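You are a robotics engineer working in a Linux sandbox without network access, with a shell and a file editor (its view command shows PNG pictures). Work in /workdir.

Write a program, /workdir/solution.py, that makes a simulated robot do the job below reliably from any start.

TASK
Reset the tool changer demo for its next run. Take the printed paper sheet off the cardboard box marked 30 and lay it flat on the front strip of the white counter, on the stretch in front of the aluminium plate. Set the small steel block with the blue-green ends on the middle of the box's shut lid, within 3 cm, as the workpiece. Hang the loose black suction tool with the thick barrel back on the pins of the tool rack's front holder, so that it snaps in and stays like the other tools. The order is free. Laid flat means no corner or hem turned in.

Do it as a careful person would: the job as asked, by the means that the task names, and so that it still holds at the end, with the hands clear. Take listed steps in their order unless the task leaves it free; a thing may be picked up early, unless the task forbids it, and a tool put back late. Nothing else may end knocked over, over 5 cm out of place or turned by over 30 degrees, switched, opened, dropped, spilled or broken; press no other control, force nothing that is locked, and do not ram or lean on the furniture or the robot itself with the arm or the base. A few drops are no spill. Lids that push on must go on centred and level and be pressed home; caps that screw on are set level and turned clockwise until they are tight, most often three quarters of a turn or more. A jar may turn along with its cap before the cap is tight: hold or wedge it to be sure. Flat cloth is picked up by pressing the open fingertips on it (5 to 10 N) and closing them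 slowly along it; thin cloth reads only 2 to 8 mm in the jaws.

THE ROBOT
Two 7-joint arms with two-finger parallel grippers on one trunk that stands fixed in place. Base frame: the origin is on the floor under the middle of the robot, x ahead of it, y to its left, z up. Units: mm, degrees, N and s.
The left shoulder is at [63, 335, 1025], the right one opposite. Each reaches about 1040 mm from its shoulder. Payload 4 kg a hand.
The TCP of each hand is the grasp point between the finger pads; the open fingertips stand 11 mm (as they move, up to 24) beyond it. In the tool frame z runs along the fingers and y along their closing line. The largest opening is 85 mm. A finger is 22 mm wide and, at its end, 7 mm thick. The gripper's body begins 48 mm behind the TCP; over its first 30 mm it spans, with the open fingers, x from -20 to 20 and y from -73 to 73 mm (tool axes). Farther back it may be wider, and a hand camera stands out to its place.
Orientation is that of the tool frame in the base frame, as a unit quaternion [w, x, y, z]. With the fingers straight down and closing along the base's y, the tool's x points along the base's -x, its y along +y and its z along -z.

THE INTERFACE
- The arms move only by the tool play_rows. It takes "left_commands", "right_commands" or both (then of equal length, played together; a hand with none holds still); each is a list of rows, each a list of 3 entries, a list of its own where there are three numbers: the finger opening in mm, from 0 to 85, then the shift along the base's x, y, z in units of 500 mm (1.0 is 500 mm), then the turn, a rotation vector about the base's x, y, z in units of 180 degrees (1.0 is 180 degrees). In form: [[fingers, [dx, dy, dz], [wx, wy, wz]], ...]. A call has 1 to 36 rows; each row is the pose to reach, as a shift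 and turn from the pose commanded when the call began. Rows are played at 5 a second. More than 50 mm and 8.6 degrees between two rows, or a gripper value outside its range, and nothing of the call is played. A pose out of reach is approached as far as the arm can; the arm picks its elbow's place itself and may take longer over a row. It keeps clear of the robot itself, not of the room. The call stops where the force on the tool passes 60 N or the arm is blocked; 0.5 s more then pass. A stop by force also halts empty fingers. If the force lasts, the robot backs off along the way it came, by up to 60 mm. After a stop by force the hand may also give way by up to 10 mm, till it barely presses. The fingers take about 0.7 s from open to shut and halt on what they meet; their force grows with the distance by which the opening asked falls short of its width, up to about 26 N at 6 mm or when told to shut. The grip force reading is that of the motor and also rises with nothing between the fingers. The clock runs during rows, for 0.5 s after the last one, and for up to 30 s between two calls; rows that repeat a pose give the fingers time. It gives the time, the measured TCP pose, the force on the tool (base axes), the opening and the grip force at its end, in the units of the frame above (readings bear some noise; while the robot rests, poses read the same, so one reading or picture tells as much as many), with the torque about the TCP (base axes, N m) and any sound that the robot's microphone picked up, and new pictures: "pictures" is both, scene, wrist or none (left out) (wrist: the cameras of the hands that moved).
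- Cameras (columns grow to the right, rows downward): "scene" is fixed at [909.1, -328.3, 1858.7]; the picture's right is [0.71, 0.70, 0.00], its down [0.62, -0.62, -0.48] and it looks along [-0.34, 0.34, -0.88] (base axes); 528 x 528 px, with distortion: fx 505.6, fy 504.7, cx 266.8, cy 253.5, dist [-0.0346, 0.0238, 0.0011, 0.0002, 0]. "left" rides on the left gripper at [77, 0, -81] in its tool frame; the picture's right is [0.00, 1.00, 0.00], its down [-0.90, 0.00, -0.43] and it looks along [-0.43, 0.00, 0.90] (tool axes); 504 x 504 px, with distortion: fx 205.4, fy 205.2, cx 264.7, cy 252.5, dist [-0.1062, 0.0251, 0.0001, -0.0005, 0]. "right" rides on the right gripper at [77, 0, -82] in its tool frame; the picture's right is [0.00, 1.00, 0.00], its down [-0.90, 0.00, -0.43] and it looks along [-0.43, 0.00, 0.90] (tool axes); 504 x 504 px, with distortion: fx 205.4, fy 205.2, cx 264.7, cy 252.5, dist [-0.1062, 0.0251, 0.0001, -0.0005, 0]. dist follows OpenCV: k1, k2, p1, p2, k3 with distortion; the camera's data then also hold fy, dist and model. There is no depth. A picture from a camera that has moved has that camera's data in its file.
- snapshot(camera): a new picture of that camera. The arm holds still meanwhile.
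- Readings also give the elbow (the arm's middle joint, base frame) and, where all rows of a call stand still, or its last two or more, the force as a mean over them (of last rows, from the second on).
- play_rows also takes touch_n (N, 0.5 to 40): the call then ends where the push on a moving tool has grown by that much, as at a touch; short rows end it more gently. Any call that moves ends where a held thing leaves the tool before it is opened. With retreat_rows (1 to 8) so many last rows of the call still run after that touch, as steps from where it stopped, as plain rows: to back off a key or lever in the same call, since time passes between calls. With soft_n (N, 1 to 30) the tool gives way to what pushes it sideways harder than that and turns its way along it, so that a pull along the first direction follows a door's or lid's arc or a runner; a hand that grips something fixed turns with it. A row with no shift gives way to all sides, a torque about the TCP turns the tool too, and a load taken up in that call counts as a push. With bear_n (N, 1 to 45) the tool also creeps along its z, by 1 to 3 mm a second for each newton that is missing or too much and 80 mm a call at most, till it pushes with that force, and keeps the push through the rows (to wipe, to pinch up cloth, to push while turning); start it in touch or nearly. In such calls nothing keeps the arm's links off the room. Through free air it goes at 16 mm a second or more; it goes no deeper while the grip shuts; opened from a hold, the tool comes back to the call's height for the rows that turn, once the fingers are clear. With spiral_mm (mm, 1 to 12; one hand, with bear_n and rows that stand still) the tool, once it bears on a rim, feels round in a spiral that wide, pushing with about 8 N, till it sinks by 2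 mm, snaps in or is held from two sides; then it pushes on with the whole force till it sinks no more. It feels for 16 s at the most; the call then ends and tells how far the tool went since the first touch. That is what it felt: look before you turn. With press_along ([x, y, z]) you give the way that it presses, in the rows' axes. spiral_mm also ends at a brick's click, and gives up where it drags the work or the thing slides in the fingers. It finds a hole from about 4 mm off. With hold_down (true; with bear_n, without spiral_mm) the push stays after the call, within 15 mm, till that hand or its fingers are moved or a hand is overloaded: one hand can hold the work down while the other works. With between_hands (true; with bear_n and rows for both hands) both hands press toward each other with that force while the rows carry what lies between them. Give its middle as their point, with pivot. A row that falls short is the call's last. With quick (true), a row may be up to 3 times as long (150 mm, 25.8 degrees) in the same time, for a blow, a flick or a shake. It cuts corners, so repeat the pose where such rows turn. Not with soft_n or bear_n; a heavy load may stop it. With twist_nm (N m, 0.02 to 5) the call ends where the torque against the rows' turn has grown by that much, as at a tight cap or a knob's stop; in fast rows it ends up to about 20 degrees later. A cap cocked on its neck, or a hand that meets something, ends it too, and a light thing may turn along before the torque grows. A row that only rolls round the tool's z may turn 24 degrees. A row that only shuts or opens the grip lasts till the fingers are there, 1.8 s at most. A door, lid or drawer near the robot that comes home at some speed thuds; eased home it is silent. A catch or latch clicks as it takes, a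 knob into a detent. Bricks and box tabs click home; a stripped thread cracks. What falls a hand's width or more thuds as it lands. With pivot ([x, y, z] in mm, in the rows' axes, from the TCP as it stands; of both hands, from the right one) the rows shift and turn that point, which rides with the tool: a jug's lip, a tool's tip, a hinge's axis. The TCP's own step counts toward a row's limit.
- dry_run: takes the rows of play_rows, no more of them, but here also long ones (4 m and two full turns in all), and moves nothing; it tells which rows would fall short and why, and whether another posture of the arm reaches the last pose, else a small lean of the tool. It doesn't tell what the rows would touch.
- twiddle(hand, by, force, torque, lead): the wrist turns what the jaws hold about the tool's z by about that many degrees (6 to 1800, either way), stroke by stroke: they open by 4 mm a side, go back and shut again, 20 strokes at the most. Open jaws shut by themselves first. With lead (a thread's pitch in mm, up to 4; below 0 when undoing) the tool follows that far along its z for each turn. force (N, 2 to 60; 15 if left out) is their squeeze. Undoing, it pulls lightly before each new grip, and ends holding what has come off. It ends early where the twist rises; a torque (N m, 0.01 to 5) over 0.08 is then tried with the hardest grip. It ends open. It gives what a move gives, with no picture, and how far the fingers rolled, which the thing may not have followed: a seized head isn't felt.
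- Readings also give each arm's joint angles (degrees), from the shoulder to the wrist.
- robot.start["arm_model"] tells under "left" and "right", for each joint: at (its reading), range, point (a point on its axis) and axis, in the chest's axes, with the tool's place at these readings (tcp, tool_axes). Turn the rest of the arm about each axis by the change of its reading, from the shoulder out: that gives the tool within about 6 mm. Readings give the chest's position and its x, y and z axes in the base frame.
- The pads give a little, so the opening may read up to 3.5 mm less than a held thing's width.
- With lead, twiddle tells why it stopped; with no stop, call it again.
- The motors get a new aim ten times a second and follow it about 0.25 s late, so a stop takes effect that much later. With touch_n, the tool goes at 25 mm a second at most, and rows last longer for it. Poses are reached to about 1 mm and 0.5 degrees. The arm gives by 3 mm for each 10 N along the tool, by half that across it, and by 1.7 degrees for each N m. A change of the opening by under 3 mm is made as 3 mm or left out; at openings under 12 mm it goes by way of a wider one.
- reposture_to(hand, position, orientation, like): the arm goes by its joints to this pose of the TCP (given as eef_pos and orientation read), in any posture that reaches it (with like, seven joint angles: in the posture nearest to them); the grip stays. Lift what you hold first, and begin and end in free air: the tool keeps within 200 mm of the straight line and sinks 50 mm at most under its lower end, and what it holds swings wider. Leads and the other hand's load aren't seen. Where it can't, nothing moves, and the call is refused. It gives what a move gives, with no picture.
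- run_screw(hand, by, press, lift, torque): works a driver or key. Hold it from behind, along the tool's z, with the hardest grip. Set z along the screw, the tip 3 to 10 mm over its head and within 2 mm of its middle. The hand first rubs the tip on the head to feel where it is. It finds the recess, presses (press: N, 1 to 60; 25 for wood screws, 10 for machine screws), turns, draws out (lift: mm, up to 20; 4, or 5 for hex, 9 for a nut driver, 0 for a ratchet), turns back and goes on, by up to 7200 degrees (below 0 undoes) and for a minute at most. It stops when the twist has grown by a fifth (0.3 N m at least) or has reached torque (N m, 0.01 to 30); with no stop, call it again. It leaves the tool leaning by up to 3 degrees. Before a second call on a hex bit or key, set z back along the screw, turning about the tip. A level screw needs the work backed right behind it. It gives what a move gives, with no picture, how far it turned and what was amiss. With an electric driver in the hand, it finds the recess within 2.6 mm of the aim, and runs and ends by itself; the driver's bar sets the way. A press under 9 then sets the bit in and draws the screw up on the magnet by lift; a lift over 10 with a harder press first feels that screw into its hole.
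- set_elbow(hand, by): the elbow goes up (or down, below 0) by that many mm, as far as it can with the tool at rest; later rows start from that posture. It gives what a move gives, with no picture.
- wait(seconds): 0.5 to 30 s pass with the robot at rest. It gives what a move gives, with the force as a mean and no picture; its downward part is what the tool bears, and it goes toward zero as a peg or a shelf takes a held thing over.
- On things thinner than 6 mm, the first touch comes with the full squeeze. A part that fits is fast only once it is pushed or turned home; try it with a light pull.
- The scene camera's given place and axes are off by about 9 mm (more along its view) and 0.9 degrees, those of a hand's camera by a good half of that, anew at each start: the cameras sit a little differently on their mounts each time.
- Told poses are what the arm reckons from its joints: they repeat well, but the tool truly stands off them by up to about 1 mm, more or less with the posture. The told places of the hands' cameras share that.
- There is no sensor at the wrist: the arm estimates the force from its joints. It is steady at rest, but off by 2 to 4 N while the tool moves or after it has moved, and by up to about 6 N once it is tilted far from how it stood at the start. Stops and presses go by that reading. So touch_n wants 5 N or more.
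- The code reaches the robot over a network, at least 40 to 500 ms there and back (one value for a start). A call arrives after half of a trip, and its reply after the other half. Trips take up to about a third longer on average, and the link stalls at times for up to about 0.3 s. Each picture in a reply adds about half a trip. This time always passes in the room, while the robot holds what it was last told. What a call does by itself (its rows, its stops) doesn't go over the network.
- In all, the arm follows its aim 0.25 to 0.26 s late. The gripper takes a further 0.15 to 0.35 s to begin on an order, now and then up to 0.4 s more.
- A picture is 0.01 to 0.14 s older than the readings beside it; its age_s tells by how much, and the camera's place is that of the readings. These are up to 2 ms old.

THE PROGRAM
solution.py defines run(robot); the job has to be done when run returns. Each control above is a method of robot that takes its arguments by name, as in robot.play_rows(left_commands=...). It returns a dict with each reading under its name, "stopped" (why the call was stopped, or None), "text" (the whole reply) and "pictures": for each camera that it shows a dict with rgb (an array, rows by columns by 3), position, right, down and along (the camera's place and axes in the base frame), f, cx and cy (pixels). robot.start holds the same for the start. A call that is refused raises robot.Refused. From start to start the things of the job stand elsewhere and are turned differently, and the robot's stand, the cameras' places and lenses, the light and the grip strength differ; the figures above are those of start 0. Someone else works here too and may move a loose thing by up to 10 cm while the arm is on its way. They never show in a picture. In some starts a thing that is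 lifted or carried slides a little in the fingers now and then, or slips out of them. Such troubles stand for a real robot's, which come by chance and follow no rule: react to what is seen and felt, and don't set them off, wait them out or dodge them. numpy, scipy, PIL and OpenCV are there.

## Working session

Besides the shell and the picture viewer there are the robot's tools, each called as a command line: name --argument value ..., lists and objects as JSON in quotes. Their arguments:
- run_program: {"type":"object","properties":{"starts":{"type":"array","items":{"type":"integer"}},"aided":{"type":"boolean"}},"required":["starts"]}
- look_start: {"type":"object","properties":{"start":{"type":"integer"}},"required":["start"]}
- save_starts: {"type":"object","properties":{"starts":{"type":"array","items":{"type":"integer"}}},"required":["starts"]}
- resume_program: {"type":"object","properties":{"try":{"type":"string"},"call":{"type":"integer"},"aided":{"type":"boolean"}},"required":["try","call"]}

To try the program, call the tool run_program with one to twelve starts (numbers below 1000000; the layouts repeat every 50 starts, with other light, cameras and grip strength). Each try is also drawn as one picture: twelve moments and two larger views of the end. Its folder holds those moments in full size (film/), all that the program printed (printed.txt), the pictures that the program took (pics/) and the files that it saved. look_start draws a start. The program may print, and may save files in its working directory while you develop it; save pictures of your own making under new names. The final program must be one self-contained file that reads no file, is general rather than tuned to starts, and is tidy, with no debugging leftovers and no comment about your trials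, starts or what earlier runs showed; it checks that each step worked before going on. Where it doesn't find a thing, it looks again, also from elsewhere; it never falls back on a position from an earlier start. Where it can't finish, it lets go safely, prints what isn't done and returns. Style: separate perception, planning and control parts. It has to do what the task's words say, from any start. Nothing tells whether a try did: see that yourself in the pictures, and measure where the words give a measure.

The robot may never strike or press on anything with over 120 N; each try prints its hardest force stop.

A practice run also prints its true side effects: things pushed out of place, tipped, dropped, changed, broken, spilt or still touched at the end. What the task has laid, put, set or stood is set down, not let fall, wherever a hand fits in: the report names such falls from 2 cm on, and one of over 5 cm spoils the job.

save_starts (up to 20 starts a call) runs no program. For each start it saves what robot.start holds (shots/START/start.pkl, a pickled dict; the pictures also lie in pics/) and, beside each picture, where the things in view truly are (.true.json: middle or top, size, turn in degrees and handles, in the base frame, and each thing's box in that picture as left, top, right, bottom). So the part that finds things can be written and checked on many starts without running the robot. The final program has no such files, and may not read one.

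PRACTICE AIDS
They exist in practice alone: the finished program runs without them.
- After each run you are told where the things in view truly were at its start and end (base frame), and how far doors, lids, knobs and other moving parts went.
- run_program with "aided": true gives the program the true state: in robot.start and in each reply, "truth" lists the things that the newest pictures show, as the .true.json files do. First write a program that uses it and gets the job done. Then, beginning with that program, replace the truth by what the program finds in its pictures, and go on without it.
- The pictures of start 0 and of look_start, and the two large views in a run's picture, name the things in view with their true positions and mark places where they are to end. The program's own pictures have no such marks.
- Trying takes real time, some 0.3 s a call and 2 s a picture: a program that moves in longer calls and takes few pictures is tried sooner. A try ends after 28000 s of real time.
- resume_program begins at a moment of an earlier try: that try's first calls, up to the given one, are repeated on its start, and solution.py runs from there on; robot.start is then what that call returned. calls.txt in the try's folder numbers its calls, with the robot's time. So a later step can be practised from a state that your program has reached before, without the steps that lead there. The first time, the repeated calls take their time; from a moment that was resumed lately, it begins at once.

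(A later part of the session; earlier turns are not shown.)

run_program --starts '[16]' --aided true

```text
start 16: the program ran to its end; ended at 663 s after 458 calls; force stops 0; side effects: sample small tipped; dark laptop lid was changed; picture: runs/018_start16/film.png
truly, at the start (base frame, mm): printed paper sheet middle [745.0, 145.0, 918.0], its own corners [[691.0, 228.0, 918.0], [692.0, 63.0, 920.0], [799.0, 63.0, 918.0], [798.0, 228.0, 919.0]], 100% lying open; counter front strip top [505.0, 170.0, 850.0], turned -90.0 degrees; small sample block middle [521.0, -83.0, 859.0], turned -62.0 degrees; box top top [746.0, 145.0, 918.0], turned -90.0 degrees; front tool holder middle [773.0, -40.0, 1028.0], turned 87.0 degrees
truly, at the end (base frame, mm): printed paper sheet middle [505.0, 99.0, 850.0], its own corners [[451.0, 181.0, 850.0], [452.0, 16.0, 853.0], [559.0, 17.0, 850.0], [558.0, 182.0, 851.0]], 100% lying open; counter front strip top [505.0, 170.0, 850.0], turned -90.0 degrees; small sample block middle [675.0, 252.0, 859.0], turned -52.0 degrees; box top top [745.0, 145.0, 918.0], turned -90.0 degrees; front tool holder middle [773.0, -40.0, 1028.0], turned 87.0 degrees; demo flyer middle [485.0, -630.0, 850.0], its own corners [[400.0, -727.0, 850.0], [548.0, -742.0, 850.0], [570.0, -533.0, 850.0], [422.0, -518.0, 850.0]], 100% lying open; grey laptop network plug middle [695.0, -427.0, 862.0], turned 1.0 degrees; grey laptop ctrl key middle [722.0, -462.0, 873.0], slid to -0.0 (shut 0.0, open 2.0); grey laptop fn key middle [722.0, -482.0, 873.0], slid to -0.0 (shut 0.0, open 2.0); grey laptop menu key middle [723.0, -500.0, 873.0], slid to -0.0 (shut 0.0, open 2.0); grey laptop alt key middle [723.0, -518.0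, 873.0], slid to -0.0 (shut 0.0, open 2.0); grey laptop shift key middle [740.0, -471.0, 873.0], slid to -0.0 (shut 0.0, open 2.0)
truly, parts that move: white cardboard box lid turns from 0 (shut) to 165 (open) degrees: -0 at the start, -0 to -0 on the way, -0 at the end; grey laptop ctrl key slides from 0 (shut) to 2 (open) mm: -0 at the start, -0 to -0 on the way, -0 at the end; grey laptop caps key slides from 0 (shut) to 2 (open) mm: -0 at the start, -0 to -0 on the way, -0 at the end; grey laptop fn key slides from 0 (shut) to 2 (open) mm: -0 at the start, -0 to -0 on the way, -0 at the end; grey laptop menu key slides from 0 (shut) to 2 (open) mm: -0 at the start, -0 to -0 on the way, -0 at the end; grey laptop alt key slides from 0 (shut) to 2 (open) mm: -0 at the start, -0 to -0 on the way, -0 at the end; grey laptop shift key slides from 0 (shut) to 2 (open) mm: -0 at the start, -0 to -0 on the way, -0 at the end; dark laptop right key slides from 0 (shut) to 2 (open) mm: -0 at the start, -0 to -0 on the way, -0 at the end
Setback: the box is nowhere to be seen.
Setback: the box is nowhere to be seen.
Done: the sheet is laid flat on the counter's front strip
Setback: the box is nowhere to be seen.
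Setback: the block is not in the fingers.
Setback: the box is nowhere to be seen.
Setback: the box is nowhere to be seen.
Setback: the box is nowhere to be seen.
Not done: the block is set on the middle of the box's lid
Done: the suction tool is snapped onto the rack's front holder
```

```bash
cd /workdir; cat $(ls -dt runs/*/ | head -1)log.txt
```

```text
[11] see rack pic 4 [0.03, 0.0, 0.71, 0.63, 0.54, 0.57, 0.71] [ 756.   -60.7 1028. ] yaw 11.24 err [-17.  -20.7  -0. ] (87.0, 45)
[14] see rack pic 5 [0.67] [ 773.6  -40.  1028. ] yaw -3.53 err [ 0.6 -0.  -0. ] (87.0, 45)
[17] see rack pic 6 [0.77] [ 772.9  -39.7 1028.4] yaw -3.73 err [-0.1  0.3  0.4] (87.0, 45)
[20] see rack pic 7 [0.73] [ 773.   -39.7 1028.1] yaw -3.82 err [0.  0.3 0.1] (87.0, 45)
[25] see sheet pic 8 [0.8, 0.75] [747.5 147.7 918. ] yaw 0.21 err [2.5 2.7 0. ] (None, None)
[28] see box pic 9 [0.4, 0.65] [747.7 146.8 918. ] yaw 0.16 err [1.7 1.8 0. ] (-90.0, None)
[28] see box pic 9 [] [747.7 146.8 918. ] yaw 0.16 err [1.7 1.8 0. ] (-90.0, None)
[28] overhang -1.80
[31] there sheet 0.73 1.59 0.33
[33] press 4.38
[39] see sheet pic 11 [0.76] [714.5 145.8 918. ] yaw 0.30 err [2.5 0.8 0. ] (None, None)
[72] >> Setback: the box is nowhere to be seen.
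[77] see sheet pic 21 [0.4, 0.38, 0.44, 0.31, 0.33, 0.34, 0.42, 0.33, 0.33, 0.25, 0.75] [714.2 146.  918. ] yaw 0.39 err [2.2 1.  0. ] (None, None)
[110] >> Setback: the box is nowhere to be seen.
[115] see sheet pic 31 [0.4, 0.39, 0.44, 0.3, 0.34, 0.35, 0.41, 0.31, 0.34, 0.27, 0.74] [714.2 145.5 918. ] yaw 0.15 err [2.2 0.5 0. ] (None, None)
[121] see box pic 33 [0.42, 0.39, 0.45] [1093.9  334.1  918. ] yaw 27.38 err [348.9 189.1   0. ] (-90.0, None)
[121] see box pic 33 [] [1093.9  334.1  918. ] yaw 27.38 err [348.9 189.1   0. ] (-90.0, None)
[121] overhang 415.95
[125] pinch 1.60
[139] see sheet pic 34 [0.31, 0.76] [505.8  99.7 850. ] yaw -0.14 err [0.8 0.7 0. ] (None, None)
[139] >> Done: the sheet is laid flat on the counter's front strip
[172] >> Setback: the box is nowhere to be seen.
[196] see box pic 49 [0.28, 0.28, 0.3, 0.34, 0.39, 0.39, 0.36, 0.32, 0.27, 0.29, 0.27, 0.32, 0.32, 0.31, 0.48] [635.1 266.9 918. ] yaw -179.23 err [-109.9  121.9    0. ] (-90.0, None)
[201] see block pic 50 [0.86] [519.5 -83.7 859. ] yaw -62.62 err [-1.5 -0.7  0. ] (-62.0, 0)
[202] dry_run left hand would fall short: row 8, 9, 10, 11, 12, 13, 14, 15 (row 8: joint 7 at its end (1 is at the shoulder); short by 42.0 mm and 11.0 degrees; another posture of the arm reaches the last pose)
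[203] transfer 9.00 left [ 0.   0.  24.5 -0.   0.   0. ] [635.1 266.9 918.    0.    0.  135.8]
[208] there block 0.93 2.60 0.06
[210] >> Setback: the block is not in the fingers.
[214] see box pic 52 [0.45] [650.  278.1 918. ] yaw -193.00 err [-95.  133.1   0. ] (-90.0, None)
[219] see block pic 53 [0.92] [ 586.6 -158.1  859. ] yaw -236.00 err [-1.4 -1.1  0. ] (-56.0, 0)
[220] transfer 16.50 left [  2.8  -0.   26.7  23.5  -0.  178.5] [650.  278.1 918.    0.    0.  -58. ]
[225] there block 0.92 3.52 0.07
[232] down 1.50 -0.45
[233] down 0.00 -0.15
[234] down -1.50 -0.35
[235] down -3.00 -0.15
[236] down -4.50 -0.25
[237] down -6.00 -0.45
[277] >> Setback: the box is nowhere to be seen.
[312] >> Setback: the box is nowhere to be seen.
[347] >> Setback: the box is nowhere to be seen.
[347] >> Not done: the block is set on the middle of the box's lid
[350] see tool pic 82 [0.37, 0.35, 0.3, 0.34, 0.38, 0.37, 0.34, 0.32, 0.28, 0.32, 0.35, 0.3, 0.33, 0.38, 0.32, 0.35, 0.32, 0.27, 0.32, 0.36, 0.32, 0.32, 0.38, 0.35, 0.35, 0.33, 0.28, 0.81] [ 670.5 -214.3  874. ] yaw -182.87 roll -0.00 pitch 0.00 err [0.5 1.7 0. ] (-90.0, 1)
[353] see tool pic 83 [0.7] [ 670.2 -216.5  875.8] yaw -180.00 roll -0.49 pitch -0.90 err [ 0.2 -0.5  1.8] (-90.0, 1)
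[354] transfer -10.94 right [ -1.1 -52.    8.3  -5.9  -5.9  89.9] [ 495.8 -166.7  874.    -1.1    7.5   16.8]
[357] there tool 0.76 2.25 2.44
[363] down 1.50 1.24
[364] down 0.00 2.64
[374] see tool pic 85 [0.85] [ 501.7 -204.6  874. ] yaw 18.80 roll -0.00 pitch 0.00 err [-0.3 -1.6  0. ] (109.0, 11)
[377] see tool pic 86 [0.71] [ 502.  -203.1  874.8] yaw 19.66 roll -11.43 pitch -0.73 err [ 0.  -0.1  0.8] (109.0, 11)
[378] transfer -10.00 right [ -1.2 -52.    8.3  -6.7  -6.7  89.8] [ 495.8 -166.7  874.    -1.3    8.5   16.8]
[381] there tool 0.75 4.17 0.94
[387] down 1.50 -0.36
[388] down 0.00 1.14
[389] down -1.50 2.54
[399] see tool pic 88 [0.85] [ 499.2 -203.2  874. ] yaw 18.05 roll -0.00 pitch 0.00 err [ 0.2 -1.2  0. ] (108.0, 11)
[402] see tool pic 89 [0.7] [ 498.9 -202.1  875.1] yaw 18.53 roll -11.68 pitch -0.67 err [-0.1 -0.1  1.1] (108.0, 11)
[403] transfer -10.00 right [ -1.2 -52.    8.3  -6.5  -6.5  89.8] [ 495.8 -166.7  874.    -1.2    8.3   16.8]
[406] there tool 0.75 3.67 0.49
[412] down 1.50 0.44
[413] down 0.00 1.74
[423] see tool pic 91 [0.84] [ 507.6 -201.2  874. ] yaw 17.21 roll -0.00 pitch 0.00 err [-0.4 -1.2  0. ] (107.0, 11)
[426] see tool pic 92 [0.7] [ 507.8 -200.2  874.7] yaw 16.90 roll 11.03 pitch -0.38 err [-0.2 -0.2  0.7] (107.0, 11)
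[429] there tool 0.65 0.36 2.77
[434] see tool pic 94 [0.61] [ 767.1 -121.8 1055.1] yaw -3.45 roll 0.90 pitch 45.17 err [-0.9 -0.8  1.1] (87.0, 45)
[434] ready [-0.6 -0.  23.4  0.2  1.2  0.3]
[436] see tool pic 95 [0.59] [ 768.8 -104.8 1037.5] yaw -4.01 roll 0.38 pitch 44.89 err [-1.2 -0.8  0.5] (86.0, 45)
[436] ready [ 0.2 -0.4 -1.2 -0.1  0.2 -0.1]
[438] see tool pic 96 [0.59] [ 768.3 -106.1 1039.5] yaw -3.82 roll -0.21 pitch 45.32 err [-0.7 -1.1  1.5] (87.0, 45)
[438] ready [-0.3  0.   1.3  0.3 -0.2 -0. ]
[440] see tool pic 97 [0.59] [ 768.5 -104.9 1038.1] yaw -4.10 roll 0.45 pitch 44.93 err [-1.5 -0.9  1.1] (86.0, 45)
[440] ready [-0.  -0.1 -0.8 -0.1  0.2 -0.2]
[442] feel 0 0.38 -0.69 15.31
[443] feel 1.20 0.78 -0.53 15.44
[444] feel 2.20 -0.45 -1.29 9.69
[445] push 0 2.62
[446] play_rows heard: snap
[446] force 18.70
[446] push 12 0.50
[456] see tool pic 98 [0.67] [ 768.2  -91.8 1027.5] yaw -4.21 roll 1.17 pitch 45.75 err [-1.8  0.2  1.5] (87.0, 45)
[456] >> Done: the suction tool is snapped onto the rack's front holder
[458] cpu 46.11
```

```bash
cd /workdir && cat src/a_geometry.py && cat src/b_perception.py
```

```text
"""Reset the tool changer demo.

The sheet goes from the box onto the counter, the steel block onto the box's lid and the
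suction tool onto the rack's front holder. Lengths are in mm and angles in degrees. A pose is
a 4 x 4 matrix in the base frame; a grasp is the hand's pose in the frame of the thing held.
"""
from collections import namedtuple
from itertools import product

import cv2
import numpy as np
from numpy.linalg import inv, norm
from scipy.ndimage import gaussian_filter1d
from scipy.optimize import least_squares
from scipy.spatial.transform import Rotation

# ======================================================================================
# Geometry
# ======================================================================================


def shift(x=0.0, y=0.0, z=0.0):
    pose = np.eye(4)
    pose[:3, 3] = x, y, z
    return pose


def turn(x=0.0, y=0.0, z=0.0):
    """Turn by a rotation vector."""
    pose = np.eye(4)
    pose[:3, :3] = cv2.Rodrigues(np.radians([x, y, z], dtype=float))[0]
    return pose


def spot(pose):
    return pose[:3, 3]


def attitude(pose):
    return shift(*-spot(pose)) @ pose


def turn_vector(pose):
    return Rotation.from_matrix(pose[:3, :3]).as_rotvec(degrees=True)


def heading(vector):
    return np.degrees(np.arctan2(vector[1], vector[0]))


def placed(pose, points):
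    return np.asarray(points, float) @ pose[:3, :3].T + spot(pose)


def apart(first, second):
    """Distance and angle between two poses."""
    between = inv(first) @ second
    return norm(spot(between)), norm(turn_vector(between))


def agree(first, second, distance, angle):
    gap, twist = apart(first, second)
    return gap <= distance and twist <= angle


def lattice(xs, ys, zs):
    return np.array(list(product(*map(np.atleast_1d, (xs, ys, zs)))), float)


# ======================================================================================
# The things' shapes
# ======================================================================================
# sheet: origin in its middle, x toward the title.
# box:   origin in the middle of the lid, x away from the side marked 30.
# block: origin in the middle of its foot, x through the blue-green ends.
# tool:  origin on its axis between the pin holes, y toward the head's end face, holes facing -z.
# rack:  origin where the front holder takes the tool's origin, x along the rack to the back.
# edge:  origin on the counter's front edge, x onto the counter.

COUNTER_HEIGHT = 850.0
LID_HEIGHT = COUNTER_HEIGHT + 68.0
SEAT_HEIGHT = COUNTER_HEIGHT + 200.6
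SEAT_TILT = turn(x=45)
SHEET_HALF = np.array([53.5, 82.5])
BOX_HALF = np.array([55.5, 84.0])
BLOCK_WIDTH = 47.0
TOOL_RADIUS = 24.0
TOOL_MIDDLE = shift(y=-35)
END_FACE = 7.5
STRIP_DEPTH = 250.0
PLATE_SPAN = (23.0, 313.0)  # along the counter, leftward from the rack's origin
FULLY_OPEN = 85.0


def roll_of(tool):
    """How far a lying tool is rolled from having its holes straight down."""
    return heading((tool[2, 2], -tool[2, 0]))


def finger_reach(opening):
    """How far the fingertips stand beyond the TCP; they swing on parallel links."""
    return np.sqrt(57.15 ** 2 - (opening / 2 - 4.9) ** 2) - 32.5


# ======================================================================================
# Perception
# ======================================================================================
# A thing's look is a list of contrasts: pairs of points on it, of which the first shows more
# of a cue (dark, teal, ...) than the second. Its pose is the one that bears out most of them.

Contrast = namedtuple("Contrast", "cue more less weight")
Look = namedtuple("Look", "contrasts height cue anchor size threshold")


def contrast(cue, points, offsets, weight=1.0):
    """Each of the points against its neighbours at each of the offsets."""
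    points = np.reshape(points, (-1, 3))
    more = np.concatenate([points for _ in offsets])
    return Contrast(cue, more, np.concatenate([points + offset for offset in offsets]), weight)


def border(cue, points, outward, gaps, weight=1.0):
    """An edge through the points, across which the cue falls in the outward direction."""
    steps = [np.multiply(outward, gap) for gap in gaps]
    return Contrast(cue, np.concatenate([points - step for step in steps]),
                    np.concatenate([points + step for step in steps]), weight)


def both_ways(*offsets):
    return [np.multiply(offset, sign) for offset in offsets for sign in (1, -1)]


def outline(cue, xs, ys, z, gaps, weight=1.0, count=4):
    """The four edges of a level rectangle."""
    along_x, along_y = (np.linspace(*span, count + 2)[1:-1] for span in (xs, ys))
    points = np.concatenate([lattice(x, along_y, z) for x in xs] + [lattice(along_x, y, z) for y in ys])
    return border(cue, points, np.repeat(both_ways((-1, 0, 0), (0, -1, 0)), count, axis=0), gaps, weight)


def circle(radius, y, angles):
    """Points round the tool's axis, at angles from its z."""
    angles = np.radians(angles)
    return np.column_stack([radius * np.sin(angles), np.full(len(angles), y), radius * np.cos(angles)])


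def moved(pose, contrasts):
    return [c._replace(more=placed(pose, c.more), less=placed(pose, c.less)) for c in contrasts]


def sheet_look():
    return Look([
        outline("dark", (-22.5, 1), (29.5, 45.5), 0, (1.5, 4)),
        contrast("green", lattice((-18, -11, -4), (34, 41), 0), [(0, -42, 0)], 0.5),
        contrast("dark", lattice((-16, 2.5, 20.5), (-22.5, -17.5), 0), both_ways((7, 0, 0)) + [(0, 9, 0)]),
        contrast("dark", lattice(42.5, np.linspace(-21, 71, 12), 0), both_ways((6, 0, 0))),
        contrast("dark", lattice((-19, -13, -0.5, 5, 17.5, 23), (-34, -46, -58), 0), [(0, 38, 0)], 0.3),
    ], COUNTER_HEIGHT, "green", (-11, 37.5, 0), 8, 0.48)


def box_look():
    """The box's front: the dark panel with the white 30, the name and the bar code."""
    panel = lattice((-56, -47, -20, -6), (42, 60, 78), 0)
    front = [
        contrast("dark", panel, [(0, -45, 0)]),
        contrast("green", panel, [(0, -45, 0)], 0.5),
        contrast("light", lattice((-41, -35, -29), (49, 56, 65), 0), [(-15, 0, 0), (26, 0, 0)]),
        border("dark", lattice(np.linspace(-55, -8, 6), 37, 0), (0, -1, 0), (2, 5)),
        border("dark", lattice(-62, np.linspace(42, 78, 5), 0), (-1, 0, 0), (2, 6)),
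        contrast("dark", lattice(-17.5, np.linspace(-43, 26, 10), 0), [(10, 0, 0), (-21, 0, 0)]),
        contrast("dark", lattice((-47, -41), np.linspace(-68, -42, 6), 0), [(0, 30, 0), (34, 0, 0)], 0.5),
    ]
    upright = shift(x=-BOX_HALF[0]) @ turn(y=-90)
    return Look(moved(upright, front), LID_HEIGHT, "dark", placed(upright, (-32, 60, 0)), 14, 0.44)


def block_look():
    end = lattice(21, (-10, -3, 3, 10), 17.5)
    one_end = [
        contrast("teal", end, [(-12, 0, 0), (22, 0, -12)]),
        contrast("teal", end, [np.sign(end) * (0, 22, 0)], 0.5),
        outline("teal", (17.5, 24.3), (-15, 15), 18, (2, 3.3), 0.5),
        Contrast("bare", lattice((-24, -8, 8, 24), 44, 5), end, 0.5),
        Contrast("bare", lattice(46, (-30, -10, 10, 30), 5), end, 0.5),
    ]
    return Look(one_end + moved(turn(z=180), one_end), COUNTER_HEIGHT, "teal", (21, 0, 15), 6, 0.55)


def block_on_lid_look():
    """On the dark green lid the block shows as the one patch that is not green."""
    end = lattice(21, (-10, -3, 3, 10), 17.5)
    one_end = [
        contrast("blue", end, [(22, 0, -17), np.sign(end) * (6, 30, -17)]),
        border("teal", lattice(17.5, (-10, -3, 3, 10), 19), (-1, 0, 0), (2, 4)),
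        border("teal", lattice((-9, -3, 3, 9), 23.5, 19), (0, -1, 0), (3, 8, 14)),
    ]
    return Look(one_end + moved(turn(z=180), one_end), LID_HEIGHT, "blue", (21, 0, 15), 6, 0.4)


def tool_look():
    flank = lattice(24, (-64, -56, -48, -40, -6, -1, 4), 0)
    return Look([
        border("black", flank, (1, 0, 0), (4, 9, 16)),
        border("black", flank * (-1, 1, 1), (-1, 0, 0), (4, 9, 16)),
        border("black", lattice((-19, -12, 12, 19), END_FACE, 0), (0, 1, 0), (3, 8, 14)),
        border("black", lattice((-14, -8, 8, 14), -76, 0), (0, -1, 0), (8, 16)),
        contrast("light", circle(23.3, -12.8, np.linspace(-45, 45, 7)), both_ways((0, 6, 0), (0, 12, 0)), 1.5),
    ], COUNTER_HEIGHT + TOOL_RADIUS, "black", (0, -40, 0), 20, 0.5)


def rack_look():
    """The touch probe on the second holder: its black head, black stem and red tip."""
    tip = (75, -68.2, 0)
    around = placed(inv(SEAT_TILT), [(np.cos(a), np.sin(a), 0) for a in np.radians(range(60, 301, 30))])
    probe = [
        contrast("red", tip, both_ways((9, 0, 0), (0, 6, -6))),
        border("black", (75, -2, 0) + 27 * around, around, (12, 20)),
        contrast("black", lattice(75, (-44, -39, -34), (-4, 0, 4)), both_ways((0, 0, 16)) + [(0, -18, 0)]),
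    ]
    return Look(moved(SEAT_TILT, probe), SEAT_HEIGHT, "red", placed(SEAT_TILT, tip), 3, 0.56)


def holder_contrasts():
    """The empty front holder from close by: pins and screws, with the probe's tip for the heading."""
    pins = lattice((-13, 13), 0, np.linspace(-19, -9, 6))
    screws = [(-20.3, 3.7, -44.8), (20.3, 3.7, -44.8), (-30, -2.3, -32.8), (-30, -2.3, -58.8)]
    return moved(SEAT_TILT, [
        border("dark", pins + (1.9, 0, 0), (1, 0, 0), (0.7, 1.6), 0.6),
        border("dark", pins - (1.9, 0, 0), (-1, 0, 0), (0.7, 1.6), 0.6),
        border("dark", lattice((-14, -12, 12, 14), 0, -6.8), (0, 0, 1), (1, 3), 0.4),
        contrast("dark", screws[:2], both_ways((2.2, 0, 0), (0, 0, 2.6), (6, 0, 0))),
        contrast("dark", screws[2:], both_ways((2, 0, 0), (0, 0, 5)), 0.5),
        contrast("red", (75.1, -68.2, 0), both_ways((4, 0, 0), (0, 3, -3)), 0.5),
    ])


def head_contrasts(gaps):
    """The round parts of the tool's head, seen from the side of z."""
    angles = np.arange(0, 360, 15)
    crown = np.linspace(-60, 60, 9)
    return [
        border("black", circle(22.1, END_FACE, angles), circle(1, 0, angles), gaps, 3),
        contrast("light", circle(22.7, END_FACE - 0.4, crown), [(0, 0, -4), (0, -4, 0)], 0.5),
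        contrast("light", circle(23.3, -12.8, crown), both_ways((0, 5, 0)), 0.5),
    ]


def end_face_contrasts():
    """The gold contacts, studs and socket, which tell how the tool is rolled."""
    contacts = lattice((-4.95, -1.65, 1.65, 4.95), END_FACE, (11.3, 14.3, 17.3))
    studs = circle(10, END_FACE, (-160, -103, -51, 51, 103, 160))
    return [
        contrast("gold", contacts, [placed(turn(y=angle), contacts) - contacts for angle in (-60, 60)]),
        contrast("glint", contacts, both_ways((1.65, 0, 0), (0, 0, 1.5))),
        contrast("glint", studs, both_ways((1.6, 0, 0), (0, 0, 1.6)), 0.5),
        *moved(turn(x=-90), [outline("black", (-6.2, 6.2), (-6.2, 6.2), END_FACE, (0.8,), 0.7)]),
    ]


def gripper_edges(eye):
    """Points on the fully open gripper's outline, and the way off it across the line of sight."""
    edges = np.array([
        [10.2, -47.6, 8.6, 10.2, -43.0, 8.5], [3.1, -42.6, 10.5, -8.3, -42.6, 10.3],
        [-10.7, -42.6, 3.1, -10.7, -42.6, -22.9], [17.0, -29.5, -49.4, 17.0, -21.0, -59.3],
        [17.1, -28.1, -69.4, 17.1, -37.3, -58.6], [12.1, -71.5, -60.9, 12.1, -73.4, -45.9],
        [10.45, -13.2, -48.85, 10.45, -8.3, -48.85], [7.1, -56.1, -24.6, 7.1, -56.0, -9.4],
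        [-11.8, -61.6, -44.6, -11.8, -58.5, -68.3],
    ]).reshape(-1, 2, 3)
    edges = np.concatenate([edges, edges[:, ::-1] * (1, -1, 1)])
    points = np.concatenate([np.linspace(first, last, 8) for first, last in edges])
    outward = np.cross(np.repeat(edges[:, 1] - edges[:, 0], 8, axis=0), points - eye)
    return points, outward * (norm(points - eye, axis=1) / norm(outward, axis=1))[:, None]


LOOKS = {"sheet": sheet_look(), "box": box_look(), "block": block_look(), "block on lid": block_on_lid_look(),
         "tool": tool_look(), "rack": rack_look()}


class View:
    """A hand camera's picture, reduced to cues that can be read at points in space."""

    def __init__(self, picture, camera, hand=None, opening=FULLY_OPEN):
        self.picture = picture
        self.camera = camera
        rgb = cv2.GaussianBlur(picture["rgb"].astype(np.float32), (0, 0), 0.6)
        bright = rgb.sum(axis=2)
        red, green, blue = np.moveaxis(rgb / np.median(rgb[bright >= np.percentile(bright, 80)], axis=0), 2, 0)
        grey = (red + green + blue) / 3
        self.cues = {
            "light": 2.5 * grey,
            "glint": 2 * np.log(grey + 0.1),
            "dark": -3 * np.log(grey + 0.3),
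            "black": -np.log(np.minimum(grey, 1) + 0.1),
            "bare": 1.5 * np.clip(5 * (grey - 0.55), 0, 1) * np.clip(3 - 20 * np.abs(red - blue), 0, 1),
            "teal": 6 * np.maximum(np.minimum(green, blue) - red, 0) / (grey + 0.2),
            "green": 10 * (green - 0.6 * red - 0.4 * blue) / (grey + 0.2),
            "blue": 6 * (blue - green) / (grey + 0.2),
            "red": 3 * np.maximum(red - np.maximum(green, blue), 0) / (grey + 0.2),
            "gold": 4 * (red - blue) / (grey + 0.2),
        }
        if hand is not None:
            hidden = self._behind_gripper(inv(hand) @ camera, opening)
            for cue in self.cues.values():
                cue[hidden] = np.nan

    def _behind_gripper(self, mount, opening):
        rows, columns = self.picture["rgb"].shape[:2]
        reach, side = finger_reach(opening), opening / 2
        half = [(0, 0, -35), (-11, side - 4, -28), (-11, side - 2, reach), (13, side - 2, reach),
                (13, side + 14, reach), (16, side + 30, reach - 36), (16, side + 38, -70)]
        corners = self._pixels(placed(inv(mount), np.concatenate([np.multiply(half, (1, -1, 1))[::-1], half])))
        below = [(columns, corners[-1, 1]), (columns, rows), (0, rows), (0, corners[0, 1])]
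        polygon = np.concatenate([corners, below]).astype(np.int32)
        return cv2.fillPoly(np.zeros((rows, columns), np.uint8), [polygon], 1) > 0

    def _pixels(self, points):
        """Pixels of points that are given in the camera's frame."""
        lens = self.picture
        k1, k2, p1, p2, k3 = map(float, lens["dist"])
        depth = np.maximum(points[..., 2], 1)
        x, y = np.clip(points[..., 0] / depth, -3, 3), np.clip(points[..., 1] / depth, -3, 3)
        r = x * x + y * y
        scale = 1 + r * (k1 + r * (k2 + r * k3)) + 2 * (p1 * y + p2 * x)
        return np.stack([lens["f"] * (x * scale + p2 * r) + lens["cx"] - 0.5,
                         lens["fy"] * (y * scale + p1 * r) + lens["cy"] - 0.5], axis=-1)

    def read(self, cue, poses, points):
        """The cue at each of the points (columns) for each of the poses (rows); NaN where unseen."""
        seen_from = (inv(self.camera) @ poses).astype(np.float32)
        local = points.astype(np.float32) @ seen_from[:, :3, :3].transpose(0, 2, 1) + seen_from[:, None, :3, 3]
        return cv2.remap(self.cues[cue], self._pixels(local).astype(np.float32), None, cv2.INTER_LINEAR,
                         borderValue=np.nan)


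def mean_of_seen(readings):
    return np.nansum(readings, axis=0) / np.maximum(np.isfinite(readings).sum(axis=0), 1)


def score(views, contrasts, poses):
    """How well the views bear out all the contrasts at each of the poses, from 0 to 1."""
    poses = np.reshape(poses, (-1, 4, 4))
    total = 0
    for cue, more, less, weight in contrasts:
        readings = np.array([view.read(cue, poses, np.concatenate([more, less])) for view in views])
        found = mean_of_seen(np.tanh(np.subtract(*np.split(readings, 2, axis=2)))).mean(axis=1)
        total += weight * np.log((found + np.hypot(found, 0.1)) / 2)
    return np.exp(total / sum(c.weight for c in contrasts))


def refine(views, contrasts, pose, spread, rounds=12, samples=150):
    """The best pose near the given one, and its score, by the cross-entropy method.

    spread is the doubt in the pose's own x, y, z and about these axes; zero keeps one fixed.
    """
    random = np.random.default_rng(0)
    mean, root = np.zeros(6), np.diag(np.array(spread, float))
    for _ in range(rounds):
        steps = mean + random.standard_normal((samples, len(root))) @ root
        changes = np.tile(np.eye(4), (samples, 1, 1))
        changes[:, :3, :3] = Rotation.from_rotvec(steps[:, 3:], degrees=True).as_matrix()
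        changes[:, :3, 3] = steps[:, :3]
        best = steps[np.argsort(-score(views, contrasts, pose @ changes))[:samples // 10]]
        root, mean = (best - mean) / np.sqrt(len(best)), best.mean(axis=0)
    pose = pose @ shift(*mean[:3]) @ turn(*mean[3:])
    return pose, score(views, contrasts, pose)[0]


def best_of(fits):
    return max(fits, key=lambda fit: fit[1])


def find(views, look):
    """The pose of a thing that stands level anywhere within reach, or None."""
    cell = 3
    xs, ys = np.arange(280, 1060, cell), np.arange(-700, 600, cell)
    anchor = np.array(look.anchor)
    lines = np.array([shift(x=x, z=look.height + anchor[2]) for x in xs])
    plan = mean_of_seen([view.read(look.cue, lines, lattice(0, ys, 0)) for view in views])
    blobs = cv2.GaussianBlur(plan, (0, 0), look.size / cell) - cv2.GaussianBlur(plan, (0, 0), 2 * look.size / cell)
    peaks = np.argwhere(blobs == cv2.dilate(blobs, np.ones((7, 7))))
    peaks = peaks[np.argsort(-blobs[tuple(peaks.T)])[:60]]
    jitter = np.random.default_rng(0).normal(0, look.size / 3, (360, 2))
    turns = np.array([shift(*offset) @ turn(z=angle) @ shift(*-anchor) for angle, offset in enumerate(jitter)])
    guesses = []
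    for row, column in peaks:
        poses = lines[row] @ shift(y=ys[column]) @ turns
        guesses.append(best_of(zip(poses, score(views, look.contrasts, poses))))
    guesses.sort(key=lambda guess: -guess[1])
    spread = (look.size / 2, look.size / 2, 0, 0, 0, 5)
    pose, quality = best_of(refine(views, look.contrasts, guess, spread) for guess, _ in guesses[:6])
    LOG(quality)  #DEV
    return pose if quality > look.threshold else None


def still_there(view, name, pose):
    """Whether a close view shows the thing where it is thought to be."""
    level = pose @ turn(y=-roll_of(pose))
    seen, quality = refine([view], LOOKS[name].contrasts, level, (2, 2, 0, 0, 0, 2))
    NOTE('there', name, quality, *apart(seen, level))  #DEV
    return quality > 0.4 and agree(seen, level, 5, 8)


def find_holder(views, rough):
    """The rack's exact pose from close views of its front holder, or None."""
    tip = shift(*LOOKS["rack"].anchor)
    seeds = np.array([rough @ tip @ turn(z=angle) @ inv(tip) @ shift(x, y)
                      for angle, x, y in lattice(range(-24, 25), (-4, -2, 0, 2, 4), (-2, 0, 2))])
    contrasts = holder_contrasts()
    spread = (1.5, 1.5, 1.5 if len(views) > 1 else 0, 0, 0, 1)
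    seeds = seeds[np.argsort(-score(views, contrasts, seeds))[:4]]
    pose, quality = best_of(refine(views, contrasts, seed, spread) for seed in seeds)
    LOG(quality)  #DEV
    return pose if quality > 0.25 else None


def find_head(view, rough):
    """The tool's exact pose, roll included, from a close view of its end face, or None."""
    eye = placed(inv(rough), spot(view.camera))
    facing = rough @ turn(y=heading(eye[[2, 0]]))
    wide, narrow, face = head_contrasts((1, 2, 4)), head_contrasts((0.7, 1.4)), end_face_contrasts()
    fits = []
    for doubt in (2, 5, 9):
        pose, _ = refine([view], wide, facing, np.multiply(doubt, (1, 1, 1, 1.5, 0, 1)), samples=600)
        pose, _ = refine([view], narrow, pose, (1, 1, 1, 2, 0, 2))
        rolls = np.array([turn(y=angle) for angle in range(0, 360, 2)])
        roll = rolls[score([view], face, pose @ rolls).argmax()]
        fits.append(refine([view], moved(inv(roll), narrow) + face, pose @ roll, (0.5, 0.5, 0.5, 1, 4, 1), 20, 300))
    pose, quality = best_of(fits)
    LOG(quality)  #DEV
    return pose if quality > 0.35 else None


def find_counter_edge(views):
    """The counter's front edge, where the floor gives way to the white top, or None."""
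    lines = [lattice(0, np.linspace(low, low + 200, 15), 0) for low in (-300, -100, 100)]
    contrasts = [border("bare", line, (-1, 0, 0), (3, 10, 30, 60)) for line in lines]
    poses = np.array([shift(x, 0, COUNTER_HEIGHT) @ turn(z=angle)
                      for x, angle in product(range(250, 650, 5), range(-15, 16, 3))])
    pose, quality = refine(views, contrasts, poses[score(views, contrasts, poses).argmax()], (4, 0, 0, 0, 0, 2))
    LOG(quality)  #DEV
    return pose if quality > 0.4 else None


def told_camera(picture):
    camera = shift(*picture["position"])
    camera[:3, :3] = Rotation.from_matrix(np.column_stack([picture[k] for k in ("right", "down", "along")])).as_matrix()
    return camera


def true_mount(pictures, told_mount):
    """Where a camera truly sits on its hand, from where it sees the fully open gripper."""
    views = [View(picture, told_mount) for picture in pictures]
    eye, focal = spot(told_mount), pictures[0]["f"]
    span = np.arange(-16, 17, 2)
    poses = np.array([shift(*offset) for offset in lattice(span, span, span)])
    silhouette = [border("black", *gripper_edges(eye), (2.5 / focal, 6 / focal))]
    rough, _ = refine(views, silhouette, poses[score(views, silhouette, poses).argmax()], (1, 1, 1, 0, 0, 0))

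    def outline_at(fit):
        gripper = rough @ shift(*fit[:3]) @ turn(*fit[3:6])
        points, outward = gripper_edges(placed(inv(gripper), eye))
        return placed(gripper, points), placed(attitude(gripper), outward) / focal

    def misfit(fit, edges, weights):
        """Pixels between outline and edges; the last unknown is how far blur fattens the gripper."""
        points, outward = outline_at(fit)
        across = np.sum((edges - points) * outward, axis=1) / np.sum(outward * outward, axis=1)
        return np.append(weights * (across - fit[6]), 0.5 * fit[3:])

    fit = np.zeros(7)
    for reach in (4, 2.5, 2):
        points, outward = outline_at(fit)
        scans = points[:, None] + np.arange(-reach, reach, 0.1)[:, None] * outward[:, None]
        light = mean_of_seen([view.read("light", np.eye(4)[None], np.concatenate(scans)) for view in views])
        slopes = gaussian_filter1d(light.reshape(len(points), -1), 4, order=1, mode="nearest")
        edges = scans[np.arange(len(points)), slopes.argmax(axis=1)]
        weights = np.clip(40 * slopes.max(axis=1) - 0.3, 0, 1)
        fit = least_squares(misfit, fit, loss="cauchy", f_scale=0.25, args=(edges, weights)).x
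    LOG(fit[6])  #DEV
    return inv(rough @ shift(*fit[:3]) @ turn(*fit[3:6])) @ told_mount
```

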